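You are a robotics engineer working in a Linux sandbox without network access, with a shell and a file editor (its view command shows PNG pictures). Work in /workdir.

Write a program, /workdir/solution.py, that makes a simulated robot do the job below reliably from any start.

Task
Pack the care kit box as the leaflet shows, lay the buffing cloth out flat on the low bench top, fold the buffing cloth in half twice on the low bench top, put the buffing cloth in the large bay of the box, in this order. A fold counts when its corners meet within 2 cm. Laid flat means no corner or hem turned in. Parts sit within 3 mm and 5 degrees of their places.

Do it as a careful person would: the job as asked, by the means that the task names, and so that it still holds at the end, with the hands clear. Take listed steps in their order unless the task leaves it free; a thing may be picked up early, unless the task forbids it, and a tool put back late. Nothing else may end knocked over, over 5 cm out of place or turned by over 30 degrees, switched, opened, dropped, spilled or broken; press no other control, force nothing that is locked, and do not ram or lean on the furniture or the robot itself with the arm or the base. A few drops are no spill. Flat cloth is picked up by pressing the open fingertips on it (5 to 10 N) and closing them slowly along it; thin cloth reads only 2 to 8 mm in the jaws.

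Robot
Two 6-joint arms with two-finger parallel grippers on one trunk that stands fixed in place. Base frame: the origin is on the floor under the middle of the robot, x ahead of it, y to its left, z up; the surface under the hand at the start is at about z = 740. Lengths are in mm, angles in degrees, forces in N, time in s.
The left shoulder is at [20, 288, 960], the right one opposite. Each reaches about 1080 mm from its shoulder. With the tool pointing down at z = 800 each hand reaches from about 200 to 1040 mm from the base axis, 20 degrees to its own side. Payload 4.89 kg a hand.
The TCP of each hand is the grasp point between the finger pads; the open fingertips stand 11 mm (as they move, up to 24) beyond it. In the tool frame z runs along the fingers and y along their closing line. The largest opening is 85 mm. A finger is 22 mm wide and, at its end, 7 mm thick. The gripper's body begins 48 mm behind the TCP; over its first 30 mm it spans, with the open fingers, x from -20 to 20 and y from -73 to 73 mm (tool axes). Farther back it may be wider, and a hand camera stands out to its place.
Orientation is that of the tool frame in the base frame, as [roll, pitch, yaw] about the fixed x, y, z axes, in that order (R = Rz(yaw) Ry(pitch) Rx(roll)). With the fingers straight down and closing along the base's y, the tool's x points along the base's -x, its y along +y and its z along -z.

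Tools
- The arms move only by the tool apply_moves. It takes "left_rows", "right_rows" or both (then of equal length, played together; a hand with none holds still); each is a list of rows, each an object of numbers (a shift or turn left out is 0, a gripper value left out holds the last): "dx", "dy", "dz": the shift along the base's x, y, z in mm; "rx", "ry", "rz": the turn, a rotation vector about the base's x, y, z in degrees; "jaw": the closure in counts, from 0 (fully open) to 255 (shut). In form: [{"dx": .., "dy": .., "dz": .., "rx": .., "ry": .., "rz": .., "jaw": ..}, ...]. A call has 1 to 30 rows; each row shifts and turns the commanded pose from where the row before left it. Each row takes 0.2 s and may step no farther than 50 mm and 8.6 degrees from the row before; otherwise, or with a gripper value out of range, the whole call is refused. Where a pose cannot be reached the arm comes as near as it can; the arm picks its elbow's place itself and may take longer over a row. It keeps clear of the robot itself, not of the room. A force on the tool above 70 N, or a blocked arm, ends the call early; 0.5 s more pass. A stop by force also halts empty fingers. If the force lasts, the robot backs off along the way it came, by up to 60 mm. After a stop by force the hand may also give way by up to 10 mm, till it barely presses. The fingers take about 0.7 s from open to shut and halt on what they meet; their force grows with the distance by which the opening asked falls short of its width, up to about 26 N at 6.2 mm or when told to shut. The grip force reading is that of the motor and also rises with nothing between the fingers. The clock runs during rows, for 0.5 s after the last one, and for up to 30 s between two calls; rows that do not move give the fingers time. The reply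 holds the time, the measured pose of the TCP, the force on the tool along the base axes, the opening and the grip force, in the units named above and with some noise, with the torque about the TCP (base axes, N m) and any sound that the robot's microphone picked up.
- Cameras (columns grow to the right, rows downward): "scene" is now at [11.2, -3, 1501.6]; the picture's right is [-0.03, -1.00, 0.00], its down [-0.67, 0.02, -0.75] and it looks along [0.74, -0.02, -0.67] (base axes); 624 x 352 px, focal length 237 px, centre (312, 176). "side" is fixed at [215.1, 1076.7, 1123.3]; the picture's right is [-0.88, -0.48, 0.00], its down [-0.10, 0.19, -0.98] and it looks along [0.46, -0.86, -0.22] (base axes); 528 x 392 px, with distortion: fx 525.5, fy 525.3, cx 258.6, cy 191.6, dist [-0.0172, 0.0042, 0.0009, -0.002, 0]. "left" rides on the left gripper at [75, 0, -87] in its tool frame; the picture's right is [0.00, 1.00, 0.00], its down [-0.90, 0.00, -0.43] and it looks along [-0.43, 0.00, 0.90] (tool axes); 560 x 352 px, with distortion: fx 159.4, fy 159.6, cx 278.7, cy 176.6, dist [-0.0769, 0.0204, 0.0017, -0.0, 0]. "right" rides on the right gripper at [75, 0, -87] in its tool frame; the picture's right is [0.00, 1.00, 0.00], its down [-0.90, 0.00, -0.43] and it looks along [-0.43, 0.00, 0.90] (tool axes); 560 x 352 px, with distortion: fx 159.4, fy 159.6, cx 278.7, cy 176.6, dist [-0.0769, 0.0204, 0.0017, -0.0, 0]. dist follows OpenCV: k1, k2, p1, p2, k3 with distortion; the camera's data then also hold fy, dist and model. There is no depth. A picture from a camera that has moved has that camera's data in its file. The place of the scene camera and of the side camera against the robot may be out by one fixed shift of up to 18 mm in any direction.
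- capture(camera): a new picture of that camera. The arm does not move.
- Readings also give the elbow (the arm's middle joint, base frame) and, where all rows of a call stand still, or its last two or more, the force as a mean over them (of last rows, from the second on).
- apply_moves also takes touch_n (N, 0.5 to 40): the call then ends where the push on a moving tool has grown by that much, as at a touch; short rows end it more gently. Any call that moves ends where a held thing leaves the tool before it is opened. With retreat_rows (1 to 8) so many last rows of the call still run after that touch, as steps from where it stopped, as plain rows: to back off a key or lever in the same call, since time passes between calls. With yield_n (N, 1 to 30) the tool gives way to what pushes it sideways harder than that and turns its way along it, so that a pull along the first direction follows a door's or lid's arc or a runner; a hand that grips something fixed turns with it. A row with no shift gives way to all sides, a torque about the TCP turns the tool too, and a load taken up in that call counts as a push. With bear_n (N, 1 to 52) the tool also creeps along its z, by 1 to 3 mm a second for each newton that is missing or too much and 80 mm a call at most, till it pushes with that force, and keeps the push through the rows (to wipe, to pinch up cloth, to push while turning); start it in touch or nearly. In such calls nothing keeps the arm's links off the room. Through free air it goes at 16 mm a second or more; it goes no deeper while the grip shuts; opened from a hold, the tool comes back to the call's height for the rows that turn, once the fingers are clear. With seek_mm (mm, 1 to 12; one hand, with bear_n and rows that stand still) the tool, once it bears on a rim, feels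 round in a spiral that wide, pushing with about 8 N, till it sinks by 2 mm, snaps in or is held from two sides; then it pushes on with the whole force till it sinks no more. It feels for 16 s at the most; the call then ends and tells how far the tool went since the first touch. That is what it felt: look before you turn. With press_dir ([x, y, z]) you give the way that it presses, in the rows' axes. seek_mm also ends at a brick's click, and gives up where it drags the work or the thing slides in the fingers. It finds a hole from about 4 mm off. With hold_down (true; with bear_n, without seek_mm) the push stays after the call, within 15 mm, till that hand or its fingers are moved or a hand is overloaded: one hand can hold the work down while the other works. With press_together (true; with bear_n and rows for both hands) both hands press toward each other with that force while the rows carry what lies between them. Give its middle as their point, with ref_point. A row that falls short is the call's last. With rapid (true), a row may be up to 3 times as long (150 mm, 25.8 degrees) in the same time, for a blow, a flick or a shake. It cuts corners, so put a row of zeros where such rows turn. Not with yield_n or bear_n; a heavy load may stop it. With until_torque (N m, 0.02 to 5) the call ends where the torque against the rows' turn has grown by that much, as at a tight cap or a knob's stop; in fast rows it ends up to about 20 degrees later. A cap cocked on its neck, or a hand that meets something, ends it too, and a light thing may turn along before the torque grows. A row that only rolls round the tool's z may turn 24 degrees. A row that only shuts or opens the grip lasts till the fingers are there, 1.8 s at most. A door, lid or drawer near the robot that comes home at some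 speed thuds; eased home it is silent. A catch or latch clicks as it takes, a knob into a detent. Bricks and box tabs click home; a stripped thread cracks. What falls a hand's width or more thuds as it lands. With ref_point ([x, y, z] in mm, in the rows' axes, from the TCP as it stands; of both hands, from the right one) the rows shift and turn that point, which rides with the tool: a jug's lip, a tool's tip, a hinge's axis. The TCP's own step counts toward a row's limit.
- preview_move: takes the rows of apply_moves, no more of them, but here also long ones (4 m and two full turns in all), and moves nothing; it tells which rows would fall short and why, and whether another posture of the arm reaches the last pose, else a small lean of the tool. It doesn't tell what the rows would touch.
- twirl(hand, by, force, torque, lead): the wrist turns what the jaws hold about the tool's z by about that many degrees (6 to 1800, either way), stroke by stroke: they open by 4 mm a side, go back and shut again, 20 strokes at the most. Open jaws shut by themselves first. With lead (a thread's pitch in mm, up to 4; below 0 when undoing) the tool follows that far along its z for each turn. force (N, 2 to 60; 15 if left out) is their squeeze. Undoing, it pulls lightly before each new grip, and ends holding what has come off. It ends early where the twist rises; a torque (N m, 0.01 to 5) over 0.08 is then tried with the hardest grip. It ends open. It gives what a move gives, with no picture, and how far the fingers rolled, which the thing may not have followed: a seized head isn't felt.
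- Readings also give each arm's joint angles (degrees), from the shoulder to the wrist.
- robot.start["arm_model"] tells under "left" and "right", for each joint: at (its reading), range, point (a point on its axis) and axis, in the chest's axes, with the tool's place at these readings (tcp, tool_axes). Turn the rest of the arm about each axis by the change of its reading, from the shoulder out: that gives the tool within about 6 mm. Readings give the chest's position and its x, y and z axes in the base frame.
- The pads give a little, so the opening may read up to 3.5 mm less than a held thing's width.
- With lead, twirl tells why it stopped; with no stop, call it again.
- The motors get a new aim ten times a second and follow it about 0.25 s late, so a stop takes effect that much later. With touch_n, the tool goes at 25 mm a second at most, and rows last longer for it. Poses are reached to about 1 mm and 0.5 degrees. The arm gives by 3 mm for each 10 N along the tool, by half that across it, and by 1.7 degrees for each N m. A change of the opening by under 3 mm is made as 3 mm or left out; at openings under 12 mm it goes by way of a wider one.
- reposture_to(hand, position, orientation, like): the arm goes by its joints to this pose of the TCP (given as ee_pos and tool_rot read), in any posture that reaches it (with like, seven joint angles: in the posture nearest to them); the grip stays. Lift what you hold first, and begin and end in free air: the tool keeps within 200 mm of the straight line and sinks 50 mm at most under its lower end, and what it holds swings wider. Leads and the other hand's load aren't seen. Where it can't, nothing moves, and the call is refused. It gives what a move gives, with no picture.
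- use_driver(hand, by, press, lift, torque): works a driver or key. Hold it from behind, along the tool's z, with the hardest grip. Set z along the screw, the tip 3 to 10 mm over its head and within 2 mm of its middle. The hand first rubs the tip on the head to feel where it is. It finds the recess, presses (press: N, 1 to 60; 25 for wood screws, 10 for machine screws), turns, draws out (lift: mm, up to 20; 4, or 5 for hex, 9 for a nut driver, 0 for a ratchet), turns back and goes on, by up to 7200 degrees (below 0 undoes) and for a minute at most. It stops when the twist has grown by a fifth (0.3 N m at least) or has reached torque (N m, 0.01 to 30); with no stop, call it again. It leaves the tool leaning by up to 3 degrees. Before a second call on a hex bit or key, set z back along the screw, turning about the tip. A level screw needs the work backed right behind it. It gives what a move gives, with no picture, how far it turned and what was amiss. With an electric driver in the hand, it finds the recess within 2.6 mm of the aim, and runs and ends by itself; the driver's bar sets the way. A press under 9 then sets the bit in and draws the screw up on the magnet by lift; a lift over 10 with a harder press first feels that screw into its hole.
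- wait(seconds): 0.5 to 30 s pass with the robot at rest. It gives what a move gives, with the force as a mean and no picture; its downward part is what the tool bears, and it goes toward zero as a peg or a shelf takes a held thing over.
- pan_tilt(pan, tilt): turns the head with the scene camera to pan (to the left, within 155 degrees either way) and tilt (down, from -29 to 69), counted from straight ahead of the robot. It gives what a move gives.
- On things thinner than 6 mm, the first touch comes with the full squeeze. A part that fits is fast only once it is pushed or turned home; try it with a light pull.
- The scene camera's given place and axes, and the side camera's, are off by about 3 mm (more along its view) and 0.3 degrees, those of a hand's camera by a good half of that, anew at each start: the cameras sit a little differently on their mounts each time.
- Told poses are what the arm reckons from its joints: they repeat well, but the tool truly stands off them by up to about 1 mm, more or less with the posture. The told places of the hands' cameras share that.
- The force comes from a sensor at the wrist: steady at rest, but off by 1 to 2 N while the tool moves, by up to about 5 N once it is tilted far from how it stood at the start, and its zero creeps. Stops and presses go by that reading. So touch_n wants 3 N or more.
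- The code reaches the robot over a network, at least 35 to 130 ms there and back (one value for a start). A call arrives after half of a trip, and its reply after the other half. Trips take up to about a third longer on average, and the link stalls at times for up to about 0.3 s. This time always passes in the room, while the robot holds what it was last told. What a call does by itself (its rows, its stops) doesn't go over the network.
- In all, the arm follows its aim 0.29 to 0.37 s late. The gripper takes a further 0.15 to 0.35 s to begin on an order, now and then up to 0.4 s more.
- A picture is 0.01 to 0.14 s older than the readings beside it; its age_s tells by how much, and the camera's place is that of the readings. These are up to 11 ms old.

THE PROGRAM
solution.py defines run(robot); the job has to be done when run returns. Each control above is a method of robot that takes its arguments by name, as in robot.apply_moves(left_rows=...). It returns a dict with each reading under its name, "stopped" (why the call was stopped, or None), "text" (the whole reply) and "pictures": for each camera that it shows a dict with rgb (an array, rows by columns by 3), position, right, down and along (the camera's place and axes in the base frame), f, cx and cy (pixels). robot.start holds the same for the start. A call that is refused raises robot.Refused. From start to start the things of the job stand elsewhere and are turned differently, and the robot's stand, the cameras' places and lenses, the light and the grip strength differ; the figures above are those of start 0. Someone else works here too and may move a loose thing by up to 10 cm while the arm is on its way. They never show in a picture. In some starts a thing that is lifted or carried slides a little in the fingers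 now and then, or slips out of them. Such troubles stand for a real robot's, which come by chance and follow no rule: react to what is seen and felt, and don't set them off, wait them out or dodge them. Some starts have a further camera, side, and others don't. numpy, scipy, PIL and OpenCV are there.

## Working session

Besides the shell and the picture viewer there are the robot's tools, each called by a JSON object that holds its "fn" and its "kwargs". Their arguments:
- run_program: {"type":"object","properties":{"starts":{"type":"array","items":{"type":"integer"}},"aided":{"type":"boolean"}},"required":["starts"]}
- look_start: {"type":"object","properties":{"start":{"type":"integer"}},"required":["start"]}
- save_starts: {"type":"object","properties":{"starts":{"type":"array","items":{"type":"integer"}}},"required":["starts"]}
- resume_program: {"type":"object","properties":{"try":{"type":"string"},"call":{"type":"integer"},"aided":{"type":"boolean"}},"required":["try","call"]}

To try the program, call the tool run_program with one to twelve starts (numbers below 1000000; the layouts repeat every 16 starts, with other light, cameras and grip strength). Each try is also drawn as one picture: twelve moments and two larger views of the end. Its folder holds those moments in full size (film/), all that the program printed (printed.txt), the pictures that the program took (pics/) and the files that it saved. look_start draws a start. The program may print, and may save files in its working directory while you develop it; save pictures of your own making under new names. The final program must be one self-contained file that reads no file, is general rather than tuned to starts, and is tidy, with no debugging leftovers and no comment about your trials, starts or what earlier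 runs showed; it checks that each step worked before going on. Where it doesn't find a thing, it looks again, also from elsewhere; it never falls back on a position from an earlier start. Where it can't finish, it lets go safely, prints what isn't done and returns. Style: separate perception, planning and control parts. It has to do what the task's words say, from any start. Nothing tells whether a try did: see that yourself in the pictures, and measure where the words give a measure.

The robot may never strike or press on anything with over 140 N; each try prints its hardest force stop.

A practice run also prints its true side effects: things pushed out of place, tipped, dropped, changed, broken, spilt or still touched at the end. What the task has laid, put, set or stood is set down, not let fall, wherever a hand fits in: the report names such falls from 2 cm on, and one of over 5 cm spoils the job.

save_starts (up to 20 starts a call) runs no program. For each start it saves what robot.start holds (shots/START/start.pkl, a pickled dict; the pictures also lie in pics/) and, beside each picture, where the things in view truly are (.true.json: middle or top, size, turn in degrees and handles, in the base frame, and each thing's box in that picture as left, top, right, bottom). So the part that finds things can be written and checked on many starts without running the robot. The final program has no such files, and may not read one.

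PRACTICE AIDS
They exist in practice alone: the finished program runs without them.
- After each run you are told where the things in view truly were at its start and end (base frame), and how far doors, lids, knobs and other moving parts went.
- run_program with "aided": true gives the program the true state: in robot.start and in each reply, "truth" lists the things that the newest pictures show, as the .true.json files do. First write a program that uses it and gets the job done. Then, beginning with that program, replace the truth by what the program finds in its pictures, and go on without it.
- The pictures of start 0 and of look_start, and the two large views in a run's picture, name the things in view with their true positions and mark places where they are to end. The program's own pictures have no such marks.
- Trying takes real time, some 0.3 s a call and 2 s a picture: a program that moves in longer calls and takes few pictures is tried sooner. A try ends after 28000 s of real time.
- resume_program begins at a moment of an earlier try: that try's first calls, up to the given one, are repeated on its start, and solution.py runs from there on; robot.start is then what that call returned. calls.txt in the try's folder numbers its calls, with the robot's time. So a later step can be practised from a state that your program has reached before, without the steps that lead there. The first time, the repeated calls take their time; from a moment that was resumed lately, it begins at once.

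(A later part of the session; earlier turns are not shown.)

```bash
cd /workdir; cat dev/p16_cloth.py; cat dev/p34_cloth_plan.py; cat dev/p90_run.py
```

```text
# ======================================================================================
# Perception: the cloth
# ======================================================================================
CLOTH_SIDE = 290.0
FOLDED_SIDE = CLOTH_SIDE / 2
CLOTH_Z = BENCH_Z + 1.5


def greenness(view):
    return -view.tones[..., 1] - 0.5 * view.tones[..., 2]


def cloth_footprint(views, front):
    """Points of the bench that the cloth covers in all the views that show them."""
    grid = bench_grid(((front, -620), (front + 520, 260)), 6)
    seen, green = np.zeros((2, *grid.shape[:2]), int)
    for view in views:
        shown = view.sees(grid + 5 * Z)
        seen += shown
        green += shown & (view.lookup(greenness(view), view.project(grid + 5 * Z)) > 0.22)
    return grid[ndimage.binary_opening((seen > 0) & (green >= 0.7 * seen), np.ones((3, 3)))]


@dataclass
class Corner:
    p: np.ndarray
    out: np.ndarray     # along its diagonal, out of the cloth
    flaw: float         # 0 for a sharp right angle between straight edges; over 1 it hardly is a true corner


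def fit_line(points):
    """A point on the line through the points, its direction from the first to the last, and how far they stray from it."""
    middle = points.mean(axis=0)
    _, spread, axes = np.linalg.svd(points - middle, full_matrices=False)
    return middle, axes[0] * np.sign(axes[0] @ (points[-1] - points[0])), spread[1] / math.sqrt(len(points))


def crossing(first, second):
    """Where two level lines (point, direction) meet."""
    (p, d), (q, e) = first[:2], second[:2]
    return p + d * np.cross(q - p, e)[2] / np.cross(d, e)[2]


class Outline:
    """The outline of the cloth on a level, as far as all the views agree on it: points 1 mm apart, anticlockwise."""

    def __init__(self, views, region, z=CLOTH_Z):
        grid = bench_grid(region, 1.0, z)
        green = np.full(grid.shape[:2], np.inf)
        for view in views:
            pixels = view.project(grid)
            green = np.where(view.lookup(view.clear, pixels, False), np.minimum(green, view.sample(greenness(view), pixels)), green)
        covered = ndimage.binary_opening(np.isfinite(green) & (green > 0.19), np.ones((3, 3)))
        contours = cv2.findContours(covered.astype(np.uint8), cv2.RETR_EXTERNAL, cv2.CHAIN_APPROX_NONE)[0]
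        contour = max(contours, key=cv2.contourArea, default=None)
        self.area = 0.0 if contour is None else cv2.contourArea(contour) + len(contour) / 2
        self.points, self.sure, self.core = np.zeros((0, 3)), np.zeros(0, bool), None
        if self.area > 400:
            inside = cv2.drawContours(np.zeros(covered.shape, np.uint8), [contour], 0, 1, cv2.FILLED)
            self.core = grid.reshape(-1, 3)[cv2.distanceTransform(inside, cv2.DIST_L2, 5).argmax()]       # farthest from the outline
            cells = contour[:, 0, ::-1]
            cells = cells if cv2.contourArea(cells, oriented=True) > 0 else cells[::-1]
            points = ndimage.gaussian_filter1d(grid[tuple(cells.T)], 1.5, axis=0, mode="wrap")
            run = np.r_[0, np.cumsum(np.linalg.norm(np.diff(points, axis=0), axis=1))]
            picked = np.searchsorted(run, np.arange(0, run[-1], 1.0))
            self.points = points[picked]
            self.sure = ndimage.binary_erosion(np.isfinite(green), iterations=4)[tuple(cells[picked].T)]     # not cut off

    def __bool__(self):
        return len(self.points) > 80

    @property
    def middle(self):
        return (self.points.min(axis=0) + self.points.max(axis=0)) / 2

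    def _corner_at(self, index, length):
        spans = [(index + side * np.arange(7, length)) % len(self.points) for side in (1, -1)]
        lines = [fit_line(self.points[span]) for span in spans]
        angle = bearing(lines[1][1]) - bearing(lines[0][1])
        if not (self.sure[np.concatenate(spans)].all() and 45 < angle % 360 < 135):
            return None
        tip = crossing(*lines)
        blunt = max(norm(tip - self.points[index]) - 3, 0)
        flaw = norm([(angle % 360 - 90) / 18, lines[0][2] / 1.2, lines[1][2] / 1.2, blunt / 4])
        return Corner(tip, -unit(lines[0][1] + lines[1][1]), flaw)

    def corners(self, length=38):
        """The places where two edges, each about this long, meet at about a right angle; the truest first."""
        if not self:
            return []
        ahead, behind = (np.roll(self.points, -side * 14, axis=0) - self.points for side in (1, -1))
        sharpness = np.cross(ahead, behind)[:, 2] + (ahead * behind).sum(axis=1)
        peaks = np.flatnonzero((sharpness == ndimage.maximum_filter1d(sharpness, 25, mode="wrap")) & (sharpness > 0))
        found = [self._corner_at(index, length) for index in peaks]
        return sorted((corner for corner in found if corner), key=lambda corner: corner.flaw)

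    def corner_near(self, corner, reach, length=30):
        """The corner that is this one, seen again; or None."""
        alike = [c for c in self.corners(length) if norm((c.p - corner.p)[:2]) < reach and angle_between(c.out, corner.out) < 35]
        return alike[0] if alike else None

    def edge_end(self, corner, side):
        """The end of the nearly straight edge that leaves a corner anticlockwise (side 1) or clockwise (side -1)."""
        first = np.linalg.norm(self.points - corner.p, axis=1).argmin()
        run = self.points[(first + side * np.arange(len(self.points) // 2)) % len(self.points)] - corner.p
        straight = lambda last: np.abs(np.cross(unit(run[last]), run[:last])[:, 2]).max() < 13
        return corner.p + max((run[last] for last in range(5, len(run), 3) if straight(last)), key=norm, default=run[5])

    def sheet(self):
        """The four corners (near right, far right, far left, near left) of the four straight edges that fit the outline."""
        box = cv2.boxPoints(cv2.minAreaRect(self.points[:, :2].astype(np.float32)))
        corners = np.c_[box, np.full(4, self.points[0, 2])]
        corners = np.array(sorted(corners, key=lambda c: (bearing(c - corners.mean(axis=0)) + 180) % 360))
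        for _ in range(2):
            lines = []
            for a, b in zip(corners, np.roll(corners, -1, axis=0)):
                along, aside = (self.points - a) @ unit(b - a), np.cross(unit(b - a), self.points - a)[:, 2]
                on_it = (along > 8) & (along < norm(b - a) - 8) & (np.abs(aside) < 20)
                lines.append(fit_line(self.points[on_it]) if on_it.sum() > 30 else (a, unit(b - a)))
            corners = np.array([crossing(lines[i - 1], lines[i]) for i in range(4)])
        return corners

    def gaps(self, points):
        """How far these points are from the outline."""
        return spatial.cKDTree(self.points[:, :2]).query(np.asarray(points)[:, :2])[0]


class ClothSight:
    """What some views show of the cloth: its outline, and the corners that lie on the bench."""

    def __init__(self, views, region, z=CLOTH_Z):
        self.outline = Outline(views, region, z)
        singles, self.corners = [Outline([view], region, z) for view in views], []
        for corner in sorted((c for single in singles for c in single.corners()), key=lambda c: c.flaw):
            if all(norm(corner.p - known.p) > 20 for known in self.corners):
                seen = [single for view, single in zip(views, singles)
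                        if single and view.sees(corner.p + 6 * np.r_[np.eye(3), -np.eye(3)]).all()]
                raised = max([single.gaps([corner.p])[0] for single in seen], default=0.0)
                self.corners.append(Corner(corner.p, corner.out, math.hypot(corner.flaw, max(raised - 3, 0) / 6)))
        self.corners.sort(key=lambda c: c.flaw)

    def openness(self):
        return self.outline.area / CLOTH_SIDE ** 2

    def dent(self):
        """By how many mm the outline strays from its four straight edges."""
        corners = self.outline.sheet()
        return float(max(self.outline.gaps(np.linspace(a, b, 40)).max() for a, b in zip(corners, np.roll(corners, -1, axis=0))))

    def unevenness(self):
        """By how many mm the outline fails to be the whole square; a turned-in corner or hem makes it large."""
        corners = self.outline.sheet()
        short = CLOTH_SIDE - np.linalg.norm(np.roll(corners, -1, axis=0) - corners, axis=1)
        return max(self.dent(), float(short.max()) / 2)

    def blunt_corners(self):
        """The corners of the whole square that the outline falls short of."""
        corners = self.outline.sheet()
        return [Corner(p, unit(p - corners.mean(axis=0)), 9.0) for p in corners[self.outline.gaps(corners) > 6.5]]

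    def misfold(self, folds):
        """About how far apart the corners are, at most, of cloth that should be folded in half so many times."""
        corners = self.outline.sheet()
        sides = np.sort(np.linalg.norm(np.roll(corners, -1, axis=0) - corners, axis=1))
        halved = sides[:2 * folds] - FOLDED_SIDE
        whole = abs(sides[2:].mean() - CLOTH_SIDE) if folds == 1 else 0.0
        outside = np.max([np.cross(self.outline.points - a, unit(b - a))[:, 2] for a, b in zip(corners, np.roll(corners, -1, axis=0))])
        return float(max(2 * halved.max(), -0.7 * halved.min(), whole, 1.5 * outside))


# ======================================================================================
# Planning: the cloth
# ======================================================================================
SIDES = {"left": 1, "right": -1}
CLOTH_Y = -55.0         # the middle of the stretch of bench on which the cloth is worked
PINCH_OPENING = 40.0
OVERHANG = 21.0         # how far a hem is drawn over the front edge to be gripped
HEM_INSET = 17.0        # from a corner to the middle of the fingers that take it
HEM_PITCH = 18.0        # the fingers point down by this much when they take it
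FOLD_LIMIT = 16.0       # the outline may show corners this far apart, which leaves room for what it can't show
DENT_LIMIT = 5.5        # a packet with a deeper dent in its outline has a wave in a hem, which props its layers apart
TURN_SLIP = 0.015       # the share of a turn that the cloth doesn't follow


def tips_down(p, yaw, lean=None):
    """The tool pose that has the shut fingertips at p."""
    return tool_down(p, yaw, lean).backed(fingertip(0))


def tips_reaching(arm, p, yaw):
    """Like tips_down, leaning outward as far as the arm needs to."""
    outward = unit(at_height(p - arm.base, 0))
    for lean in range(0, 70, 5):
        tool = tips_down(p, yaw, lean * outward)
        if arm.reaches(tool, tool.shifted(12 * outward)):
            return tool
    raise Failed("the cloth is out of reach")


def resting(tool):
    """The tool pose raised so that the shut fingertips of a leaning hand reach no lower than their middle did."""
    return tool.raised(11 * abs(tool.R[2, 0]) + 7 * abs(tool.R[2, 1]))


def hem_tool(p, pitch, yaw, camera_side, toe=0.0):
    """The tool pose with the fingertips at p, pointing along yaw and pitched down, one finger above the other.
    Toe swings the hand out to the camera's side, to make room for the other one."""
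    z = heading(yaw) * math.cos(math.radians(pitch)) - Z * math.sin(math.radians(pitch))
    R = frame_from(z, np.cross(z, camera_side * heading(yaw + 90)))
    return Pose(np.asarray(p, float), R @ turn(-toe * Y)).backed(fingertip(0))


def reachable_hem_tool(arm, p, pitch, camera_side, toe=0.0):
    """Like hem_tool, pointing ahead and pitched less if the arm needs that."""
    tools = [hem_tool(p, pitch - less, 0, camera_side, toe) for less in (0, 4, 8, 12, 16, 24)]
    return next((tool for tool in tools if arm.reaches(tool.shifted(5 * X))), tools[0])


def toe_for(places):
    """The toe that hands need which work at these two places."""
    return float(np.clip((160 - norm(np.subtract(*places))) / 4.5, 0, 15))


@dataclass
class Pinch:
    tool: Pose          # with the open fingertips on the cloth
    yaw: float
    out: float          # bearing of the corner's diagonal

    def yaw_for(self, out):
        """The tool's yaw with which the pinched corner points this way."""
        return self.yaw + wrap(out - self.out)


def plan_pinch(arm, corner, later):
    """The best way to pinch a corner that is later to point along this bearing; None if it is out of reach."""
    out, options = bearing(corner.out), []
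    hems = [heading(out + 135), heading(out - 135)]
    for skew, flip, lean in itertools.product((0, 22, -22, 45, -45), (0, 180), (0, 10, 20, 30)):
        along = heading(out + skew)
        p = at_height(corner.p + sum((13 + 13 * abs(np.cross(along, hem)[2])) * hem for hem in hems), CLOTH_Z)
        yaw = wrap(out + skew + flip)
        pinch = Pinch(tool_down(p, yaw, lean * along * np.sign(along @ (p - arm.base))).backed(fingertip(PINCH_OPENING)), yaw, out)
        then = wrap(pinch.yaw_for(later))
        inward = max(0, math.sin(math.radians(then)) * np.sign(arm.base[1]))       # the camera toward the other hand
        options.append((abs(skew) / 45 + lean / 12 + (then / 90) ** 2 + 2 * inward, pinch))
    for _, pinch in sorted(options, key=lambda option: option[0]):
        if arm.reaches(pinch.tool, pinch.tool.raised(-10), pinch.tool.raised(70)):
            return pinch
    return None


def is_in_box(scene, outline):
    return (block_distance(scene.places[BOX].to_local(outline.points)[:, :2], BOX.half[:2]) < -5).sum() > 100


def tip_of(points, direction):
    """The farthest of an outline's points in a direction, taken for a corner."""
    p = points[np.argmax(points @ direction)]
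    return Corner(p, unit(p - points[np.linalg.norm(points - p, axis=1) < 45].mean(axis=0)), 9.0)


def first_hold(sight, tries):
    """The place of the cloth that most likely is a true corner; the next likely one after each vain try."""
    points = sight.outline.points
    corners = [corner for corner in sight.corners if corner.flaw < 2]
    if sight.openness() > 0.33:         # it has been laid, so its sharp tips are corners too
        corners = [tip_of(points, unit(max(points - sight.outline.core, key=norm))), tip_of(points, -X)] + corners
    return corners[tries % len(corners)] if corners else tip_of(points, -X)


def second_hold(outline, held):
    """Where to take cloth that trails from a held corner: at a neighbouring corner if one shows, else where the
    hem comes out of the far fold, so that the greater part hangs on one side."""
    points = outline.points[outline.sure]
    reach = np.linalg.norm((points - held)[:, :2], axis=1)
    axis = unit(at_height(points[reach.argmax()] - held, 0))
    for corner in outline.corners():
        aside = np.cross(corner.p - held, axis)[2]
        if abs(aside) > 25 and corner.flaw < (1.3 if aside > 0 else 0.9) and 200 < norm(corner.p - held) < 290:
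            return corner
    return tip_of(points[reach > min(205, reach.max() - 30)], heading(bearing(axis) - 68))


def hem_frame(ends):
    """The pose of the middle of a hem ({hand: Corner}), its x into the cloth; and the hem's length."""
    along = ends["left"].p - ends["right"].p
    return level_pose((ends["left"].p + ends["right"].p) / 2, bearing(along) - 90), norm(along)


def best_hem(sight, facing=0.0):
    """The ends ({hand: Corner}) of the best stretch of hem that runs from a true corner, or None. It should be turned by
    facing from the near side. Once the cloth is mostly open it should be whole, or pleats across it would stay in."""
    options, mostly_open = [], sight.openness() > 0.7
    for corner, (hand, other) in itertools.product([c for c in sight.corners if c.flaw < 1.6], (HANDS, HANDS[::-1])):
        p = sight.outline.edge_end(corner, SIDES[hand])
        end = next((c for c in sight.corners if norm(c.p - p) < 28), Corner(p, unit(p - corner.p), 9.0))
        ends = {hand: corner, other: end}
        frame, length = hem_frame(ends)
        askew, amiss = abs(bearing(frame.R[:, 0])), abs(CLOTH_SIDE - length)
        if 190 < length < CLOTH_SIDE + 28 and askew < 115:
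            cost = corner.flaw + min(end.flaw, 3) / 2 + abs(askew - facing) / 40 + amiss / 60 + mostly_open * max(amiss - 8, 0) / 4
            options.append((cost, ends))
    return min(options, key=lambda option: option[0])[1] if options else None


def hem_insets(ends):
    """From each end of a hem to the middle of the fingers that take it. They leave free what may be turned under there."""
    length = hem_frame(ends)[1]
    if length < CLOTH_SIDE - 16 and all(end.flaw < 2 for end in ends.values()):
        return dict.fromkeys(HANDS, min(HEM_INSET + CLOTH_SIDE - length, (length - 120) / 2, 60))
    return {hand: HEM_INSET if end.flaw < 2 else 38.0 for hand, end in ends.items()}


def corner_pats(length):
    """The fingertips' way to pat down a hem's corner and the edges beside it: back from the hem, in from its end, and up."""
    places = [(40, 11)] + [(9, 40)] * (length > 230)
    beside = [(*place, z) for place in places for z in (18, 0, 18)]
    return [(22, 22, 42), (21, 21, 0), (21, 21, 18), *beside, (8, 8, 18), (8, 8, 0), (8, 8, 75)]


def slide_paths(arms, frames, presses, front):
    """Tool poses that slide the cloth through some level poses. Presses are {hand: (point in its frame, yaw)}."""
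    paths, yaw = {hand: [] for hand in presses}, bearing(frames[0].R[:, 0])
    for start, goal in zip(frames, frames[1:]):
        swing = wrap(bearing(goal.R[:, 0]) - bearing(start.R[:, 0])) * (1 + TURN_SLIP * (len(presses) == 1))
        for share in np.linspace(0, 1, 2 + int(abs(swing) / 15)):
            frame = level_pose(start.p + share * (goal.p - start.p), yaw + share * swing)
            nearest = min(frame.to_world(point)[0] for point, _ in presses.values())
            frame = frame.shifted(max(front + 22 - nearest, 0) * (0 < share < 1) * X)
            for hand, (point, turned) in presses.items():
                place = at_height(frame.to_world(point), CLOTH_Z)
                paths[hand].append(tips_reaching(arms[hand], place, turned + bearing(frame.R[:, 0])))
        yaw += swing
    return paths


def sheet_frame(corners):
    """The pose of a rectangle's middle, its x from the edge of the first and last corner across it; and its size."""
    across, along = corners[1] + corners[2] - corners[0] - corners[3], corners[2] + corners[3] - corners[0] - corners[1]
    return level_pose(corners.mean(axis=0), bearing(across + np.cross(along, Z))), vec(norm(across), norm(along)) / 2


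def sheet_ends(frame, size):
    """The ends ({hand: Corner}) of the near edge of a rectangle."""
    return {hand: Corner(frame.to_world((-size[0] / 2, SIDES[hand] * size[1] / 2, 0)), frame.R @ heading(180 - 45 * SIDES[hand]), 0.0)
            for hand in HANDS}


def landings(span, margins, targets, folds):
    """Where fingertips that hold a hem, span apart, end so that its corners fall on the targets; by hand.
    The hem springs on a little when let go. In the second fold the cloth's own corners are all on the right."""
    spring, anchor = (vec(3, 0, 0), 0.5) if folds == 1 else (vec(6, 2, 0), 0.1)
    left, right = (targets[hand] - margins[hand] - spring for hand in HANDS)
    along = unit(left - right)
    right = right + anchor * (norm(left - right) - span) * along
    return {"left": right + span * along, "right": right}


# ======================================================================================
# The job
# ======================================================================================
class Job:
    """The steps in their order, and how far they have got."""
    CLOTH_STEPS = ("laying the cloth out flat and folding it", "folding the cloth again", "putting the cloth in the box")
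    CLOTH_ROUNDS = 20
    PATIENCE = 3000.0       # seconds, after which the cloth is not begun anew

    def __init__(self, robot):
        self.body, self.scene = Body(robot), Scene()
        self.eyes = Eyes(self.body, self.scene)
        self.packer = Packer(self.body, self.eyes, self.scene)
        self.hands = ClothHands(self.body, self.eyes, self.scene)
        self.spreader, self.folder = Spreader(self.hands), Folder(self.hands)
        self.cloth_steps_done = 0

    def get_ready(self):
        """Brings the box within the right hand's reach and calibrates both hands' cameras on it."""
        self.eyes.park("right")
        self.calibrate("left")
        self.packer.slide_box(PACKING_Y)
        self.calibrate("right")

    def calibrate(self, hand):
        for _ in range(3):
            self.eyes.find_box(hand)
            if self.eyes.calibrate(hand):
                return
        raise Failed("the box can't be made out")

    def unpacked(self):
        return [part for part in PARTS if part not in self.scene.packed]

    def pack_box(self):
        """Packs what is not in the box, till a look finds all the parts in their seats."""
        for _ in range(3):
            if self.unpacked() and not is_at_work(self.scene, PACKING_Y):
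                self.packer.slide_box(PACKING_Y)
            for part in self.unpacked():
                self.packer.pack(part)
            self.eyes.check_packed()
            if not self.unpacked():
                return
        raise Failed("parts don't stay in their seats")

    def next_cloth_step(self):
        """Checks the last fold and does the step after it; begins anew if the cloth doesn't lie as it should."""
        fussy = self.body.reading["time_s"] < self.PATIENCE * 0.6
        folded = self.folder.measure(self.cloth_steps_done, fussy) if self.cloth_steps_done else None
        if folded is None:
            if self.cloth_steps_done:
                print("The cloth does not lie neatly folded, so it is spread again.")
            self.cloth_steps_done = 0
            self.folder.first_fold(self.spreader.spread())
        elif self.cloth_steps_done == 1:
            self.folder.second_fold(*folded)
        else:
            self.folder.stow(*folded)
            if not self.folder.is_stowed():
                raise Failed("the cloth does not lie neatly in the bay")
        self.cloth_steps_done += 1

    def work_cloth(self):
        afresh = True
        for _ in range(self.CLOTH_ROUNDS):
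            try:
                if afresh:
                    self.hands.drop()
                    self.packer.slide_box(ASIDE_Y)
                self.next_cloth_step()
                afresh = False
            except SETBACKS as setback:
                print(f"Taking up the cloth again: {setback}.")
                afresh = True
            if self.cloth_steps_done == len(self.CLOTH_STEPS):
                return
            if self.body.reading["time_s"] > self.PATIENCE and self.cloth_steps_done == 0:
                break
        self.hands.drop()
        raise Failed("the cloth would not lie as it should")

    def undone(self):
        return [f"packing the {part.name}" for part in self.unpacked()] + list(self.CLOTH_STEPS[self.cloth_steps_done:])

    def clear_hands(self):
        for hand in HANDS:
            with contextlib.suppress(Failed):
                self.body.let_go(hand)
                self.eyes.park(hand)


def run(robot):
    job = Job(robot)
    try:
        job.get_ready()
        job.pack_box()
        job.work_cloth()
        job.pack_box()
    except Exception as trouble:        # whatever it is, the hands have to let go safely
        print(f"Stopped: {trouble}. Not done: {', '.join(job.undone()) or 'the last check'}.")
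    else:
        print("The box is packed, and the folded cloth lies in its large bay.")
    job.clear_hands()
```

```bash
cd /workdir; cat dev/t_bay.py dev/zoom.py dev/ushow.py; ls runs/050_start46; ls runs/050_start46/pics | tail -30; tail -60 runs/050_start46/calls.txt | cut -c1-150
```

```text
import sys; sys.argv=['x']
exec(open('/workdir/dev/zoom.py').read().split("if __name__")[0])
G={'045_start10':12,'046_start11':12,'046_start8':15,'047_start14':13,'047_start15':15,'048_start17':6,'048_start18':9,'048_start21':15,'048_start23':10,'049_start32':18,'049_start35':30,'049_start36':17,'049_start41':12}
ims=[]
for run,g in G.items():
    names=sorted((f[:-4] for f in os.listdir(f'/workdir/runs/{run}/pics') if f.endswith('left.png')),key=lambda n:int(n.split('_')[0]))
    V=[pic(run,n) for n in names[-7:]]; V=[v for v in V if abs(v.camera.p[2]-1000)<12 and v.camera.p[0]>760][-2:]
    if len(V)<2: print(run,'few'); continue
    x0=np.mean([v.camera.p[0] for v in V])
    reg=((x0-130,180),(x0+130,430))
    s=ClothSight(V,reg,752); c=s.outline.sheet(); ends=np.roll(c,-1,0)
    rim=np.concatenate([np.linspace(a,b,40) for a,b in zip(c,ends)])
    k=c[3]; near=np.linalg.norm(rim-k,axis=1)<70
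    O=[Outline([v],reg,752) for v in V]
    par=max(O[0].gaps(O[1].points[np.linalg.norm(O[1].points-k,axis=1)<70]).max(),O[1].gaps(O[0].points[np.linalg.norm(O[0].points-k,axis=1)<70]).max())
    print(run,'true',g,'misfold %.1f'%s.misfold(2),'rimgap %.1f near %.1f'%(s.outline.gaps(rim).max(),s.outline.gaps(rim[near]).max()),'parallax %.1f'%par,np.linalg.norm(ends-c,axis=1).round(),[v.camera.p.round().tolist() for v in V][0])
    im=crop(V[0],k+vec(25,-25,0),36,4); im=np.clip(255*(im/255.)**0.8,0,255).astype('u1'); cv2.putText(im,'%s %d'%(run,g),(3,12),0,.45,(0,0,255),1); ims.append(im)
save('o',ims,5)
# zoom.py RUN x,y,z r k pic... : crops of saved pictures round a point -> /tmp/o.png
exec(open('/workdir/dev/lib.py').read())
def pic(run,name):
    d=json.load(open(f'/workdir/runs/{run}/pics/{name}.json')); d['rgb']=cv2.imread(f'/workdir/runs/{run}/pics/{name}.png')[...,::-1]; return View(d)
if __name__=='__main__':
    ims=[]
    for a in sys.argv[4:]:
        run,name,p=a.split(':'); v=pic(run,name); im=crop(v,vec(*map(float,p.split(','))),int(sys.argv[2]),int(sys.argv[3]))
        im=np.clip(255*(im/255.)**0.7,0,255).astype('u1'); cv2.putText(im,run[4:]+' '+name,(3,12),0,.45,(0,0,255),1); ims.append(im)
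    save('o',ims,int(sys.argv[1]))
# ushow.py RUN from to cols: top views of the saved pictures of a run without logs -> /tmp/o.png
import sys; A=sys.argv[1:]
exec(open('/workdir/dev/zoom.py').read().split("if __name__")[0])
run=A[0]; ims=[]
calls=[l.split() for l in open(f'/workdir/runs/{run}/calls.txt')]; caps=[c for c in calls if c[-1]=='capture']
names=sorted((f[:-4] for f in os.listdir(f'/workdir/runs/{run}/pics') if f.endswith('.png') and not f.startswith('000')),key=lambda n:int(n.split('_')[0]))
last=-9
for n,c in zip(names,caps):
    t=float(c[1])
    if not float(A[1])<=t<=float(A[2]): continue
    v=pic(run,n)
    if len(A)>4 and (v.camera.p[2]<990 or t-last<6): continue
    last=t
    g=bench_grid(((540,-380),(1080,420)),2.6)[::-1,::-1]; px=v.project(g)
    im=cv2.remap(bgr(v),px.astype('f4'),None,cv2.INTER_LINEAR); cv2.putText(im,'%s c%s t%.0f z%.0f'%(n,c[0],t,v.camera.p[2]),(3,12),0,.42,(0,0,255),1); ims.append(im)
save('o',ims,int(A[3])); print(len(names),len(caps),len(ims))
calls.txt
film
film.png
pics
printed.txt
solution.py
432_right.json
432_right.png
441_right.json
441_right.png
443_right.json
443_right.png
451_right.json
451_right.png
456_left.json
456_left.png
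457_right.json
457_right.png
466_right.json
466_right.png
469_right.json
469_right.png
476_right.json
476_right.png
483_left.json
483_left.png
495_left.json
495_left.png
497_left.json
497_left.png
499_left.json
499_left.png
501_left.json
501_left.png
503_left.json
503_left.png
398 797.7 s apply_moves
399 799.3 s apply_moves
400 801.4 s apply_moves
401 806.4 s apply_moves
402 808.1 s apply_moves
403 810.9 s apply_moves
404 811.0 s capture
405 815.9 s apply_moves
406 817.4 s apply_moves
407 819.4 s apply_moves
408 824.2 s apply_moves
409 824.3 s capture
410 824.5 s capture
411 826.3 s apply_moves
412 828.4 s apply_moves
413 830.0 s apply_moves
414 831.8 s apply_moves
415 838.4 s apply_moves
416 841.4 s apply_moves
417 845.6 s apply_moves
418 848.5 s apply_moves
419 848.6 s capture
420 851.2 s apply_moves
421 851.4 s capture
422 855.4 s apply_moves
423 856.9 s apply_moves
424 859.0 s apply_moves
425 864.6 s apply_moves
426 866.4 s apply_moves
427 869.5 s apply_moves
428 869.7 s capture
429 873.7 s apply_moves
430 878.0 s apply_moves
431 879.8 s apply_moves
432 881.8 s apply_moves
433 885.3 s apply_moves
434 889.3 s apply_moves
435 889.4 s capture
436 896.4 s apply_moves
437 897.9 s apply_moves
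438 899.7 s apply_moves
439 901.6 s apply_moves
440 903.2 s apply_moves
441 909.8 s apply_moves
442 916.3 s apply_moves
443 922.9 s apply_moves
444 927.7 s apply_moves
445 932.5 s apply_moves
446 932.6 s capture
447 934.1 s apply_moves
448 934.3 s capture
449 936.0 s apply_moves
450 936.2 s capture
451 938.2 s apply_moves
452 938.4 s capture
453 940.1 s apply_moves
454 940.3 s capture
455 941.9 s apply_moves
456 944.5 s apply_moves
457 945.7 s apply_moves
```

View /workdir/runs/050_start46/film.png

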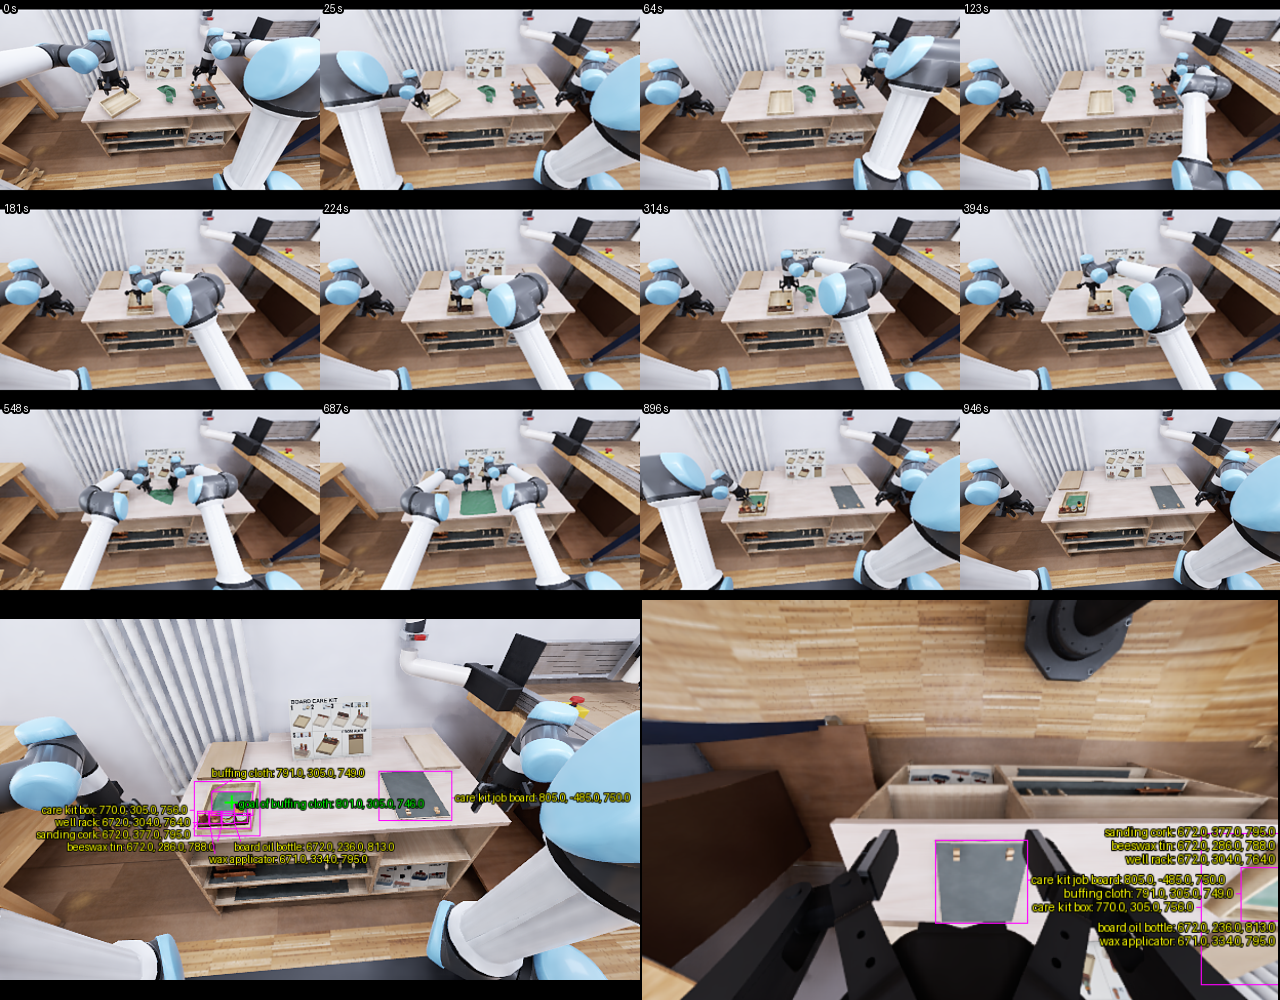

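```bash
cd /workdir; python3 dev/ushow.py 050_start46 690 945 6; cat dev/t_f2.py
```

```text
114 114 22
import sys; sys.argv=['x']
exec(open('/workdir/dev/zoom.py').read().split("if __name__")[0])
G={'045_start10':12,'046_start11':12,'046_start8':15,'047_start14':13,'047_start15':15,'048_start17':6,'048_start18':9,'048_start21':15,'048_start23':10,'049_start32':18,'049_start35':30,'049_start36':17,'049_start41':12}
ims=[]
for run,g in G.items():
    names=sorted((f[:-4] for f in os.listdir(f'/workdir/runs/{run}/pics') if f.endswith('right.png')),key=lambda n:int(n.split('_')[0]))
    V=[pic(run,n) for n in names[-3:-1]]
    reg=((680,-250),(1050,130))
    s=ClothSight(V,reg,744.5); c=s.outline.sheet(); ends=np.roll(c,-1,0)
    rim=np.concatenate([np.linspace(a,b,40) for a,b in zip(c,ends)])
    k=c[1]; near=np.linalg.norm(rim-k,axis=1)<70
    print(run,'true',g,'misfold %.1f'%s.misfold(2),'rimgap %.1f near %.1f'%(s.outline.gaps(rim).max(),s.outline.gaps(rim[near]).max()),np.linalg.norm(ends-c,axis=1).round())
    im=crop(V[1],k+vec(-40,35,0),48,3); im=np.clip(255*(im/255.)**0.8,0,255).astype('u1'); cv2.putText(im,'%s %d'%(run,g),(3,12),0,.45,(0,0,255),1); ims.append(im)
save('o',ims,5)
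```

View /tmp/o.png

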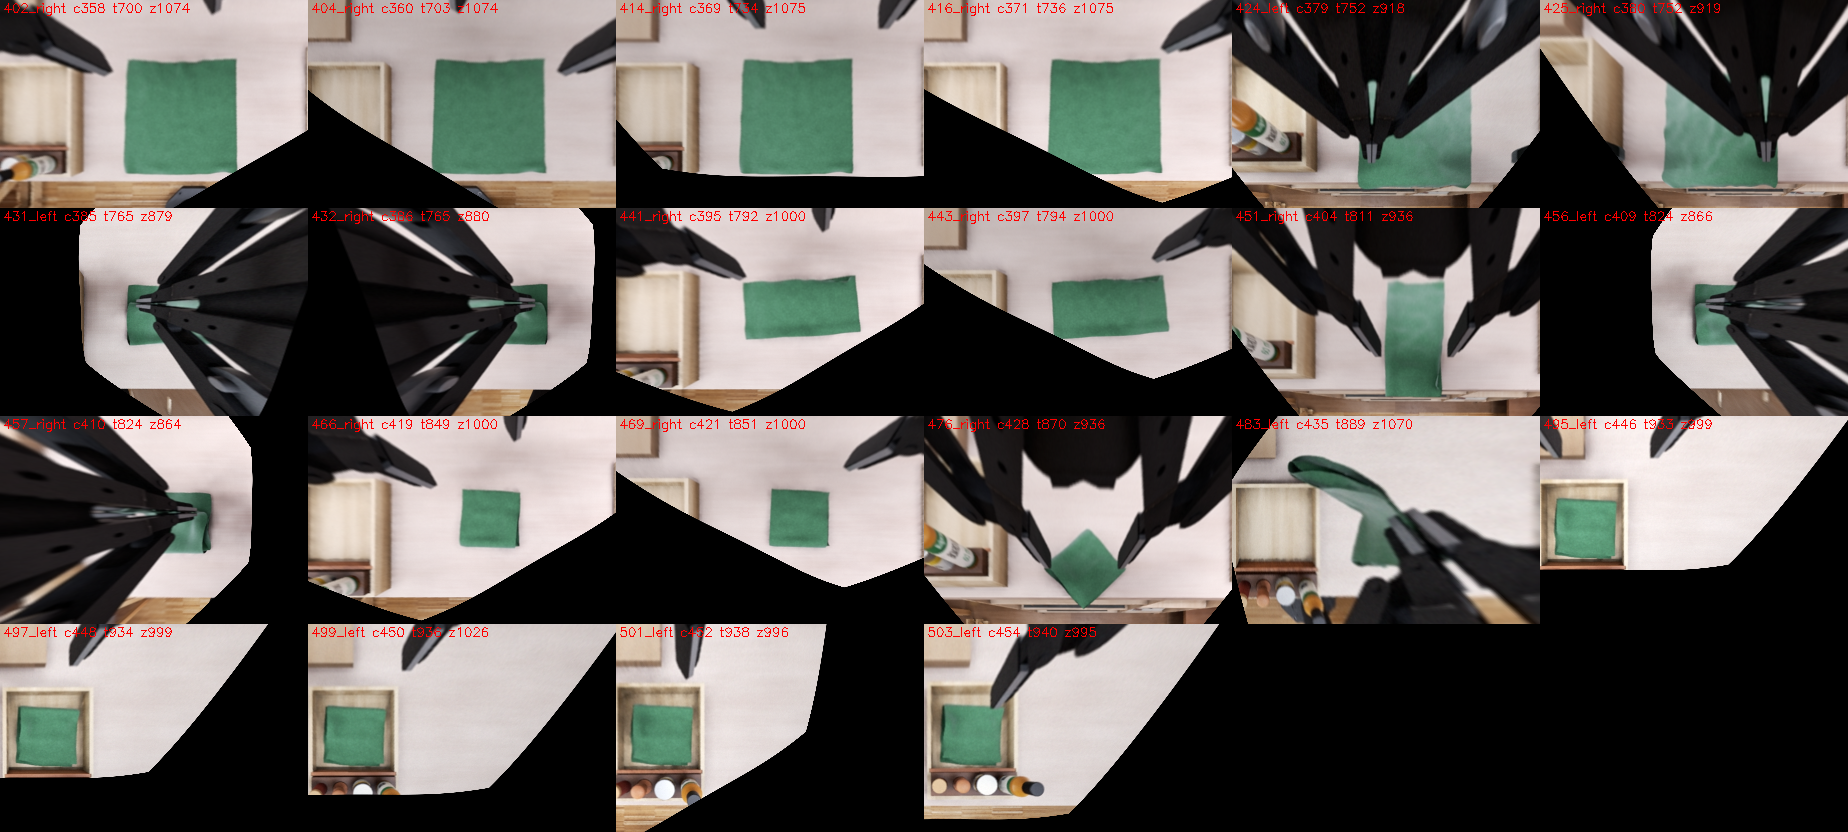

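```bash
cd /workdir; R=050_start46; python3 dev/zoom.py 4 45 5 $R:416_right:650,-190,742 $R:425_right:610,-190,742 $R:432_right:900,-190,742 $R:441_right:900,-180,742 $R:443_right:900,-180,742 $R:451_right:620,-120,742 $R:457_right:880,-120,742 $R:466_right:870,-110,742 $R:469_right:870,-110,742 $R:476_right:610,0,742 $R:495_left:750,360,750 $R:503_left:750,360,750
```

```text
(no output)
```

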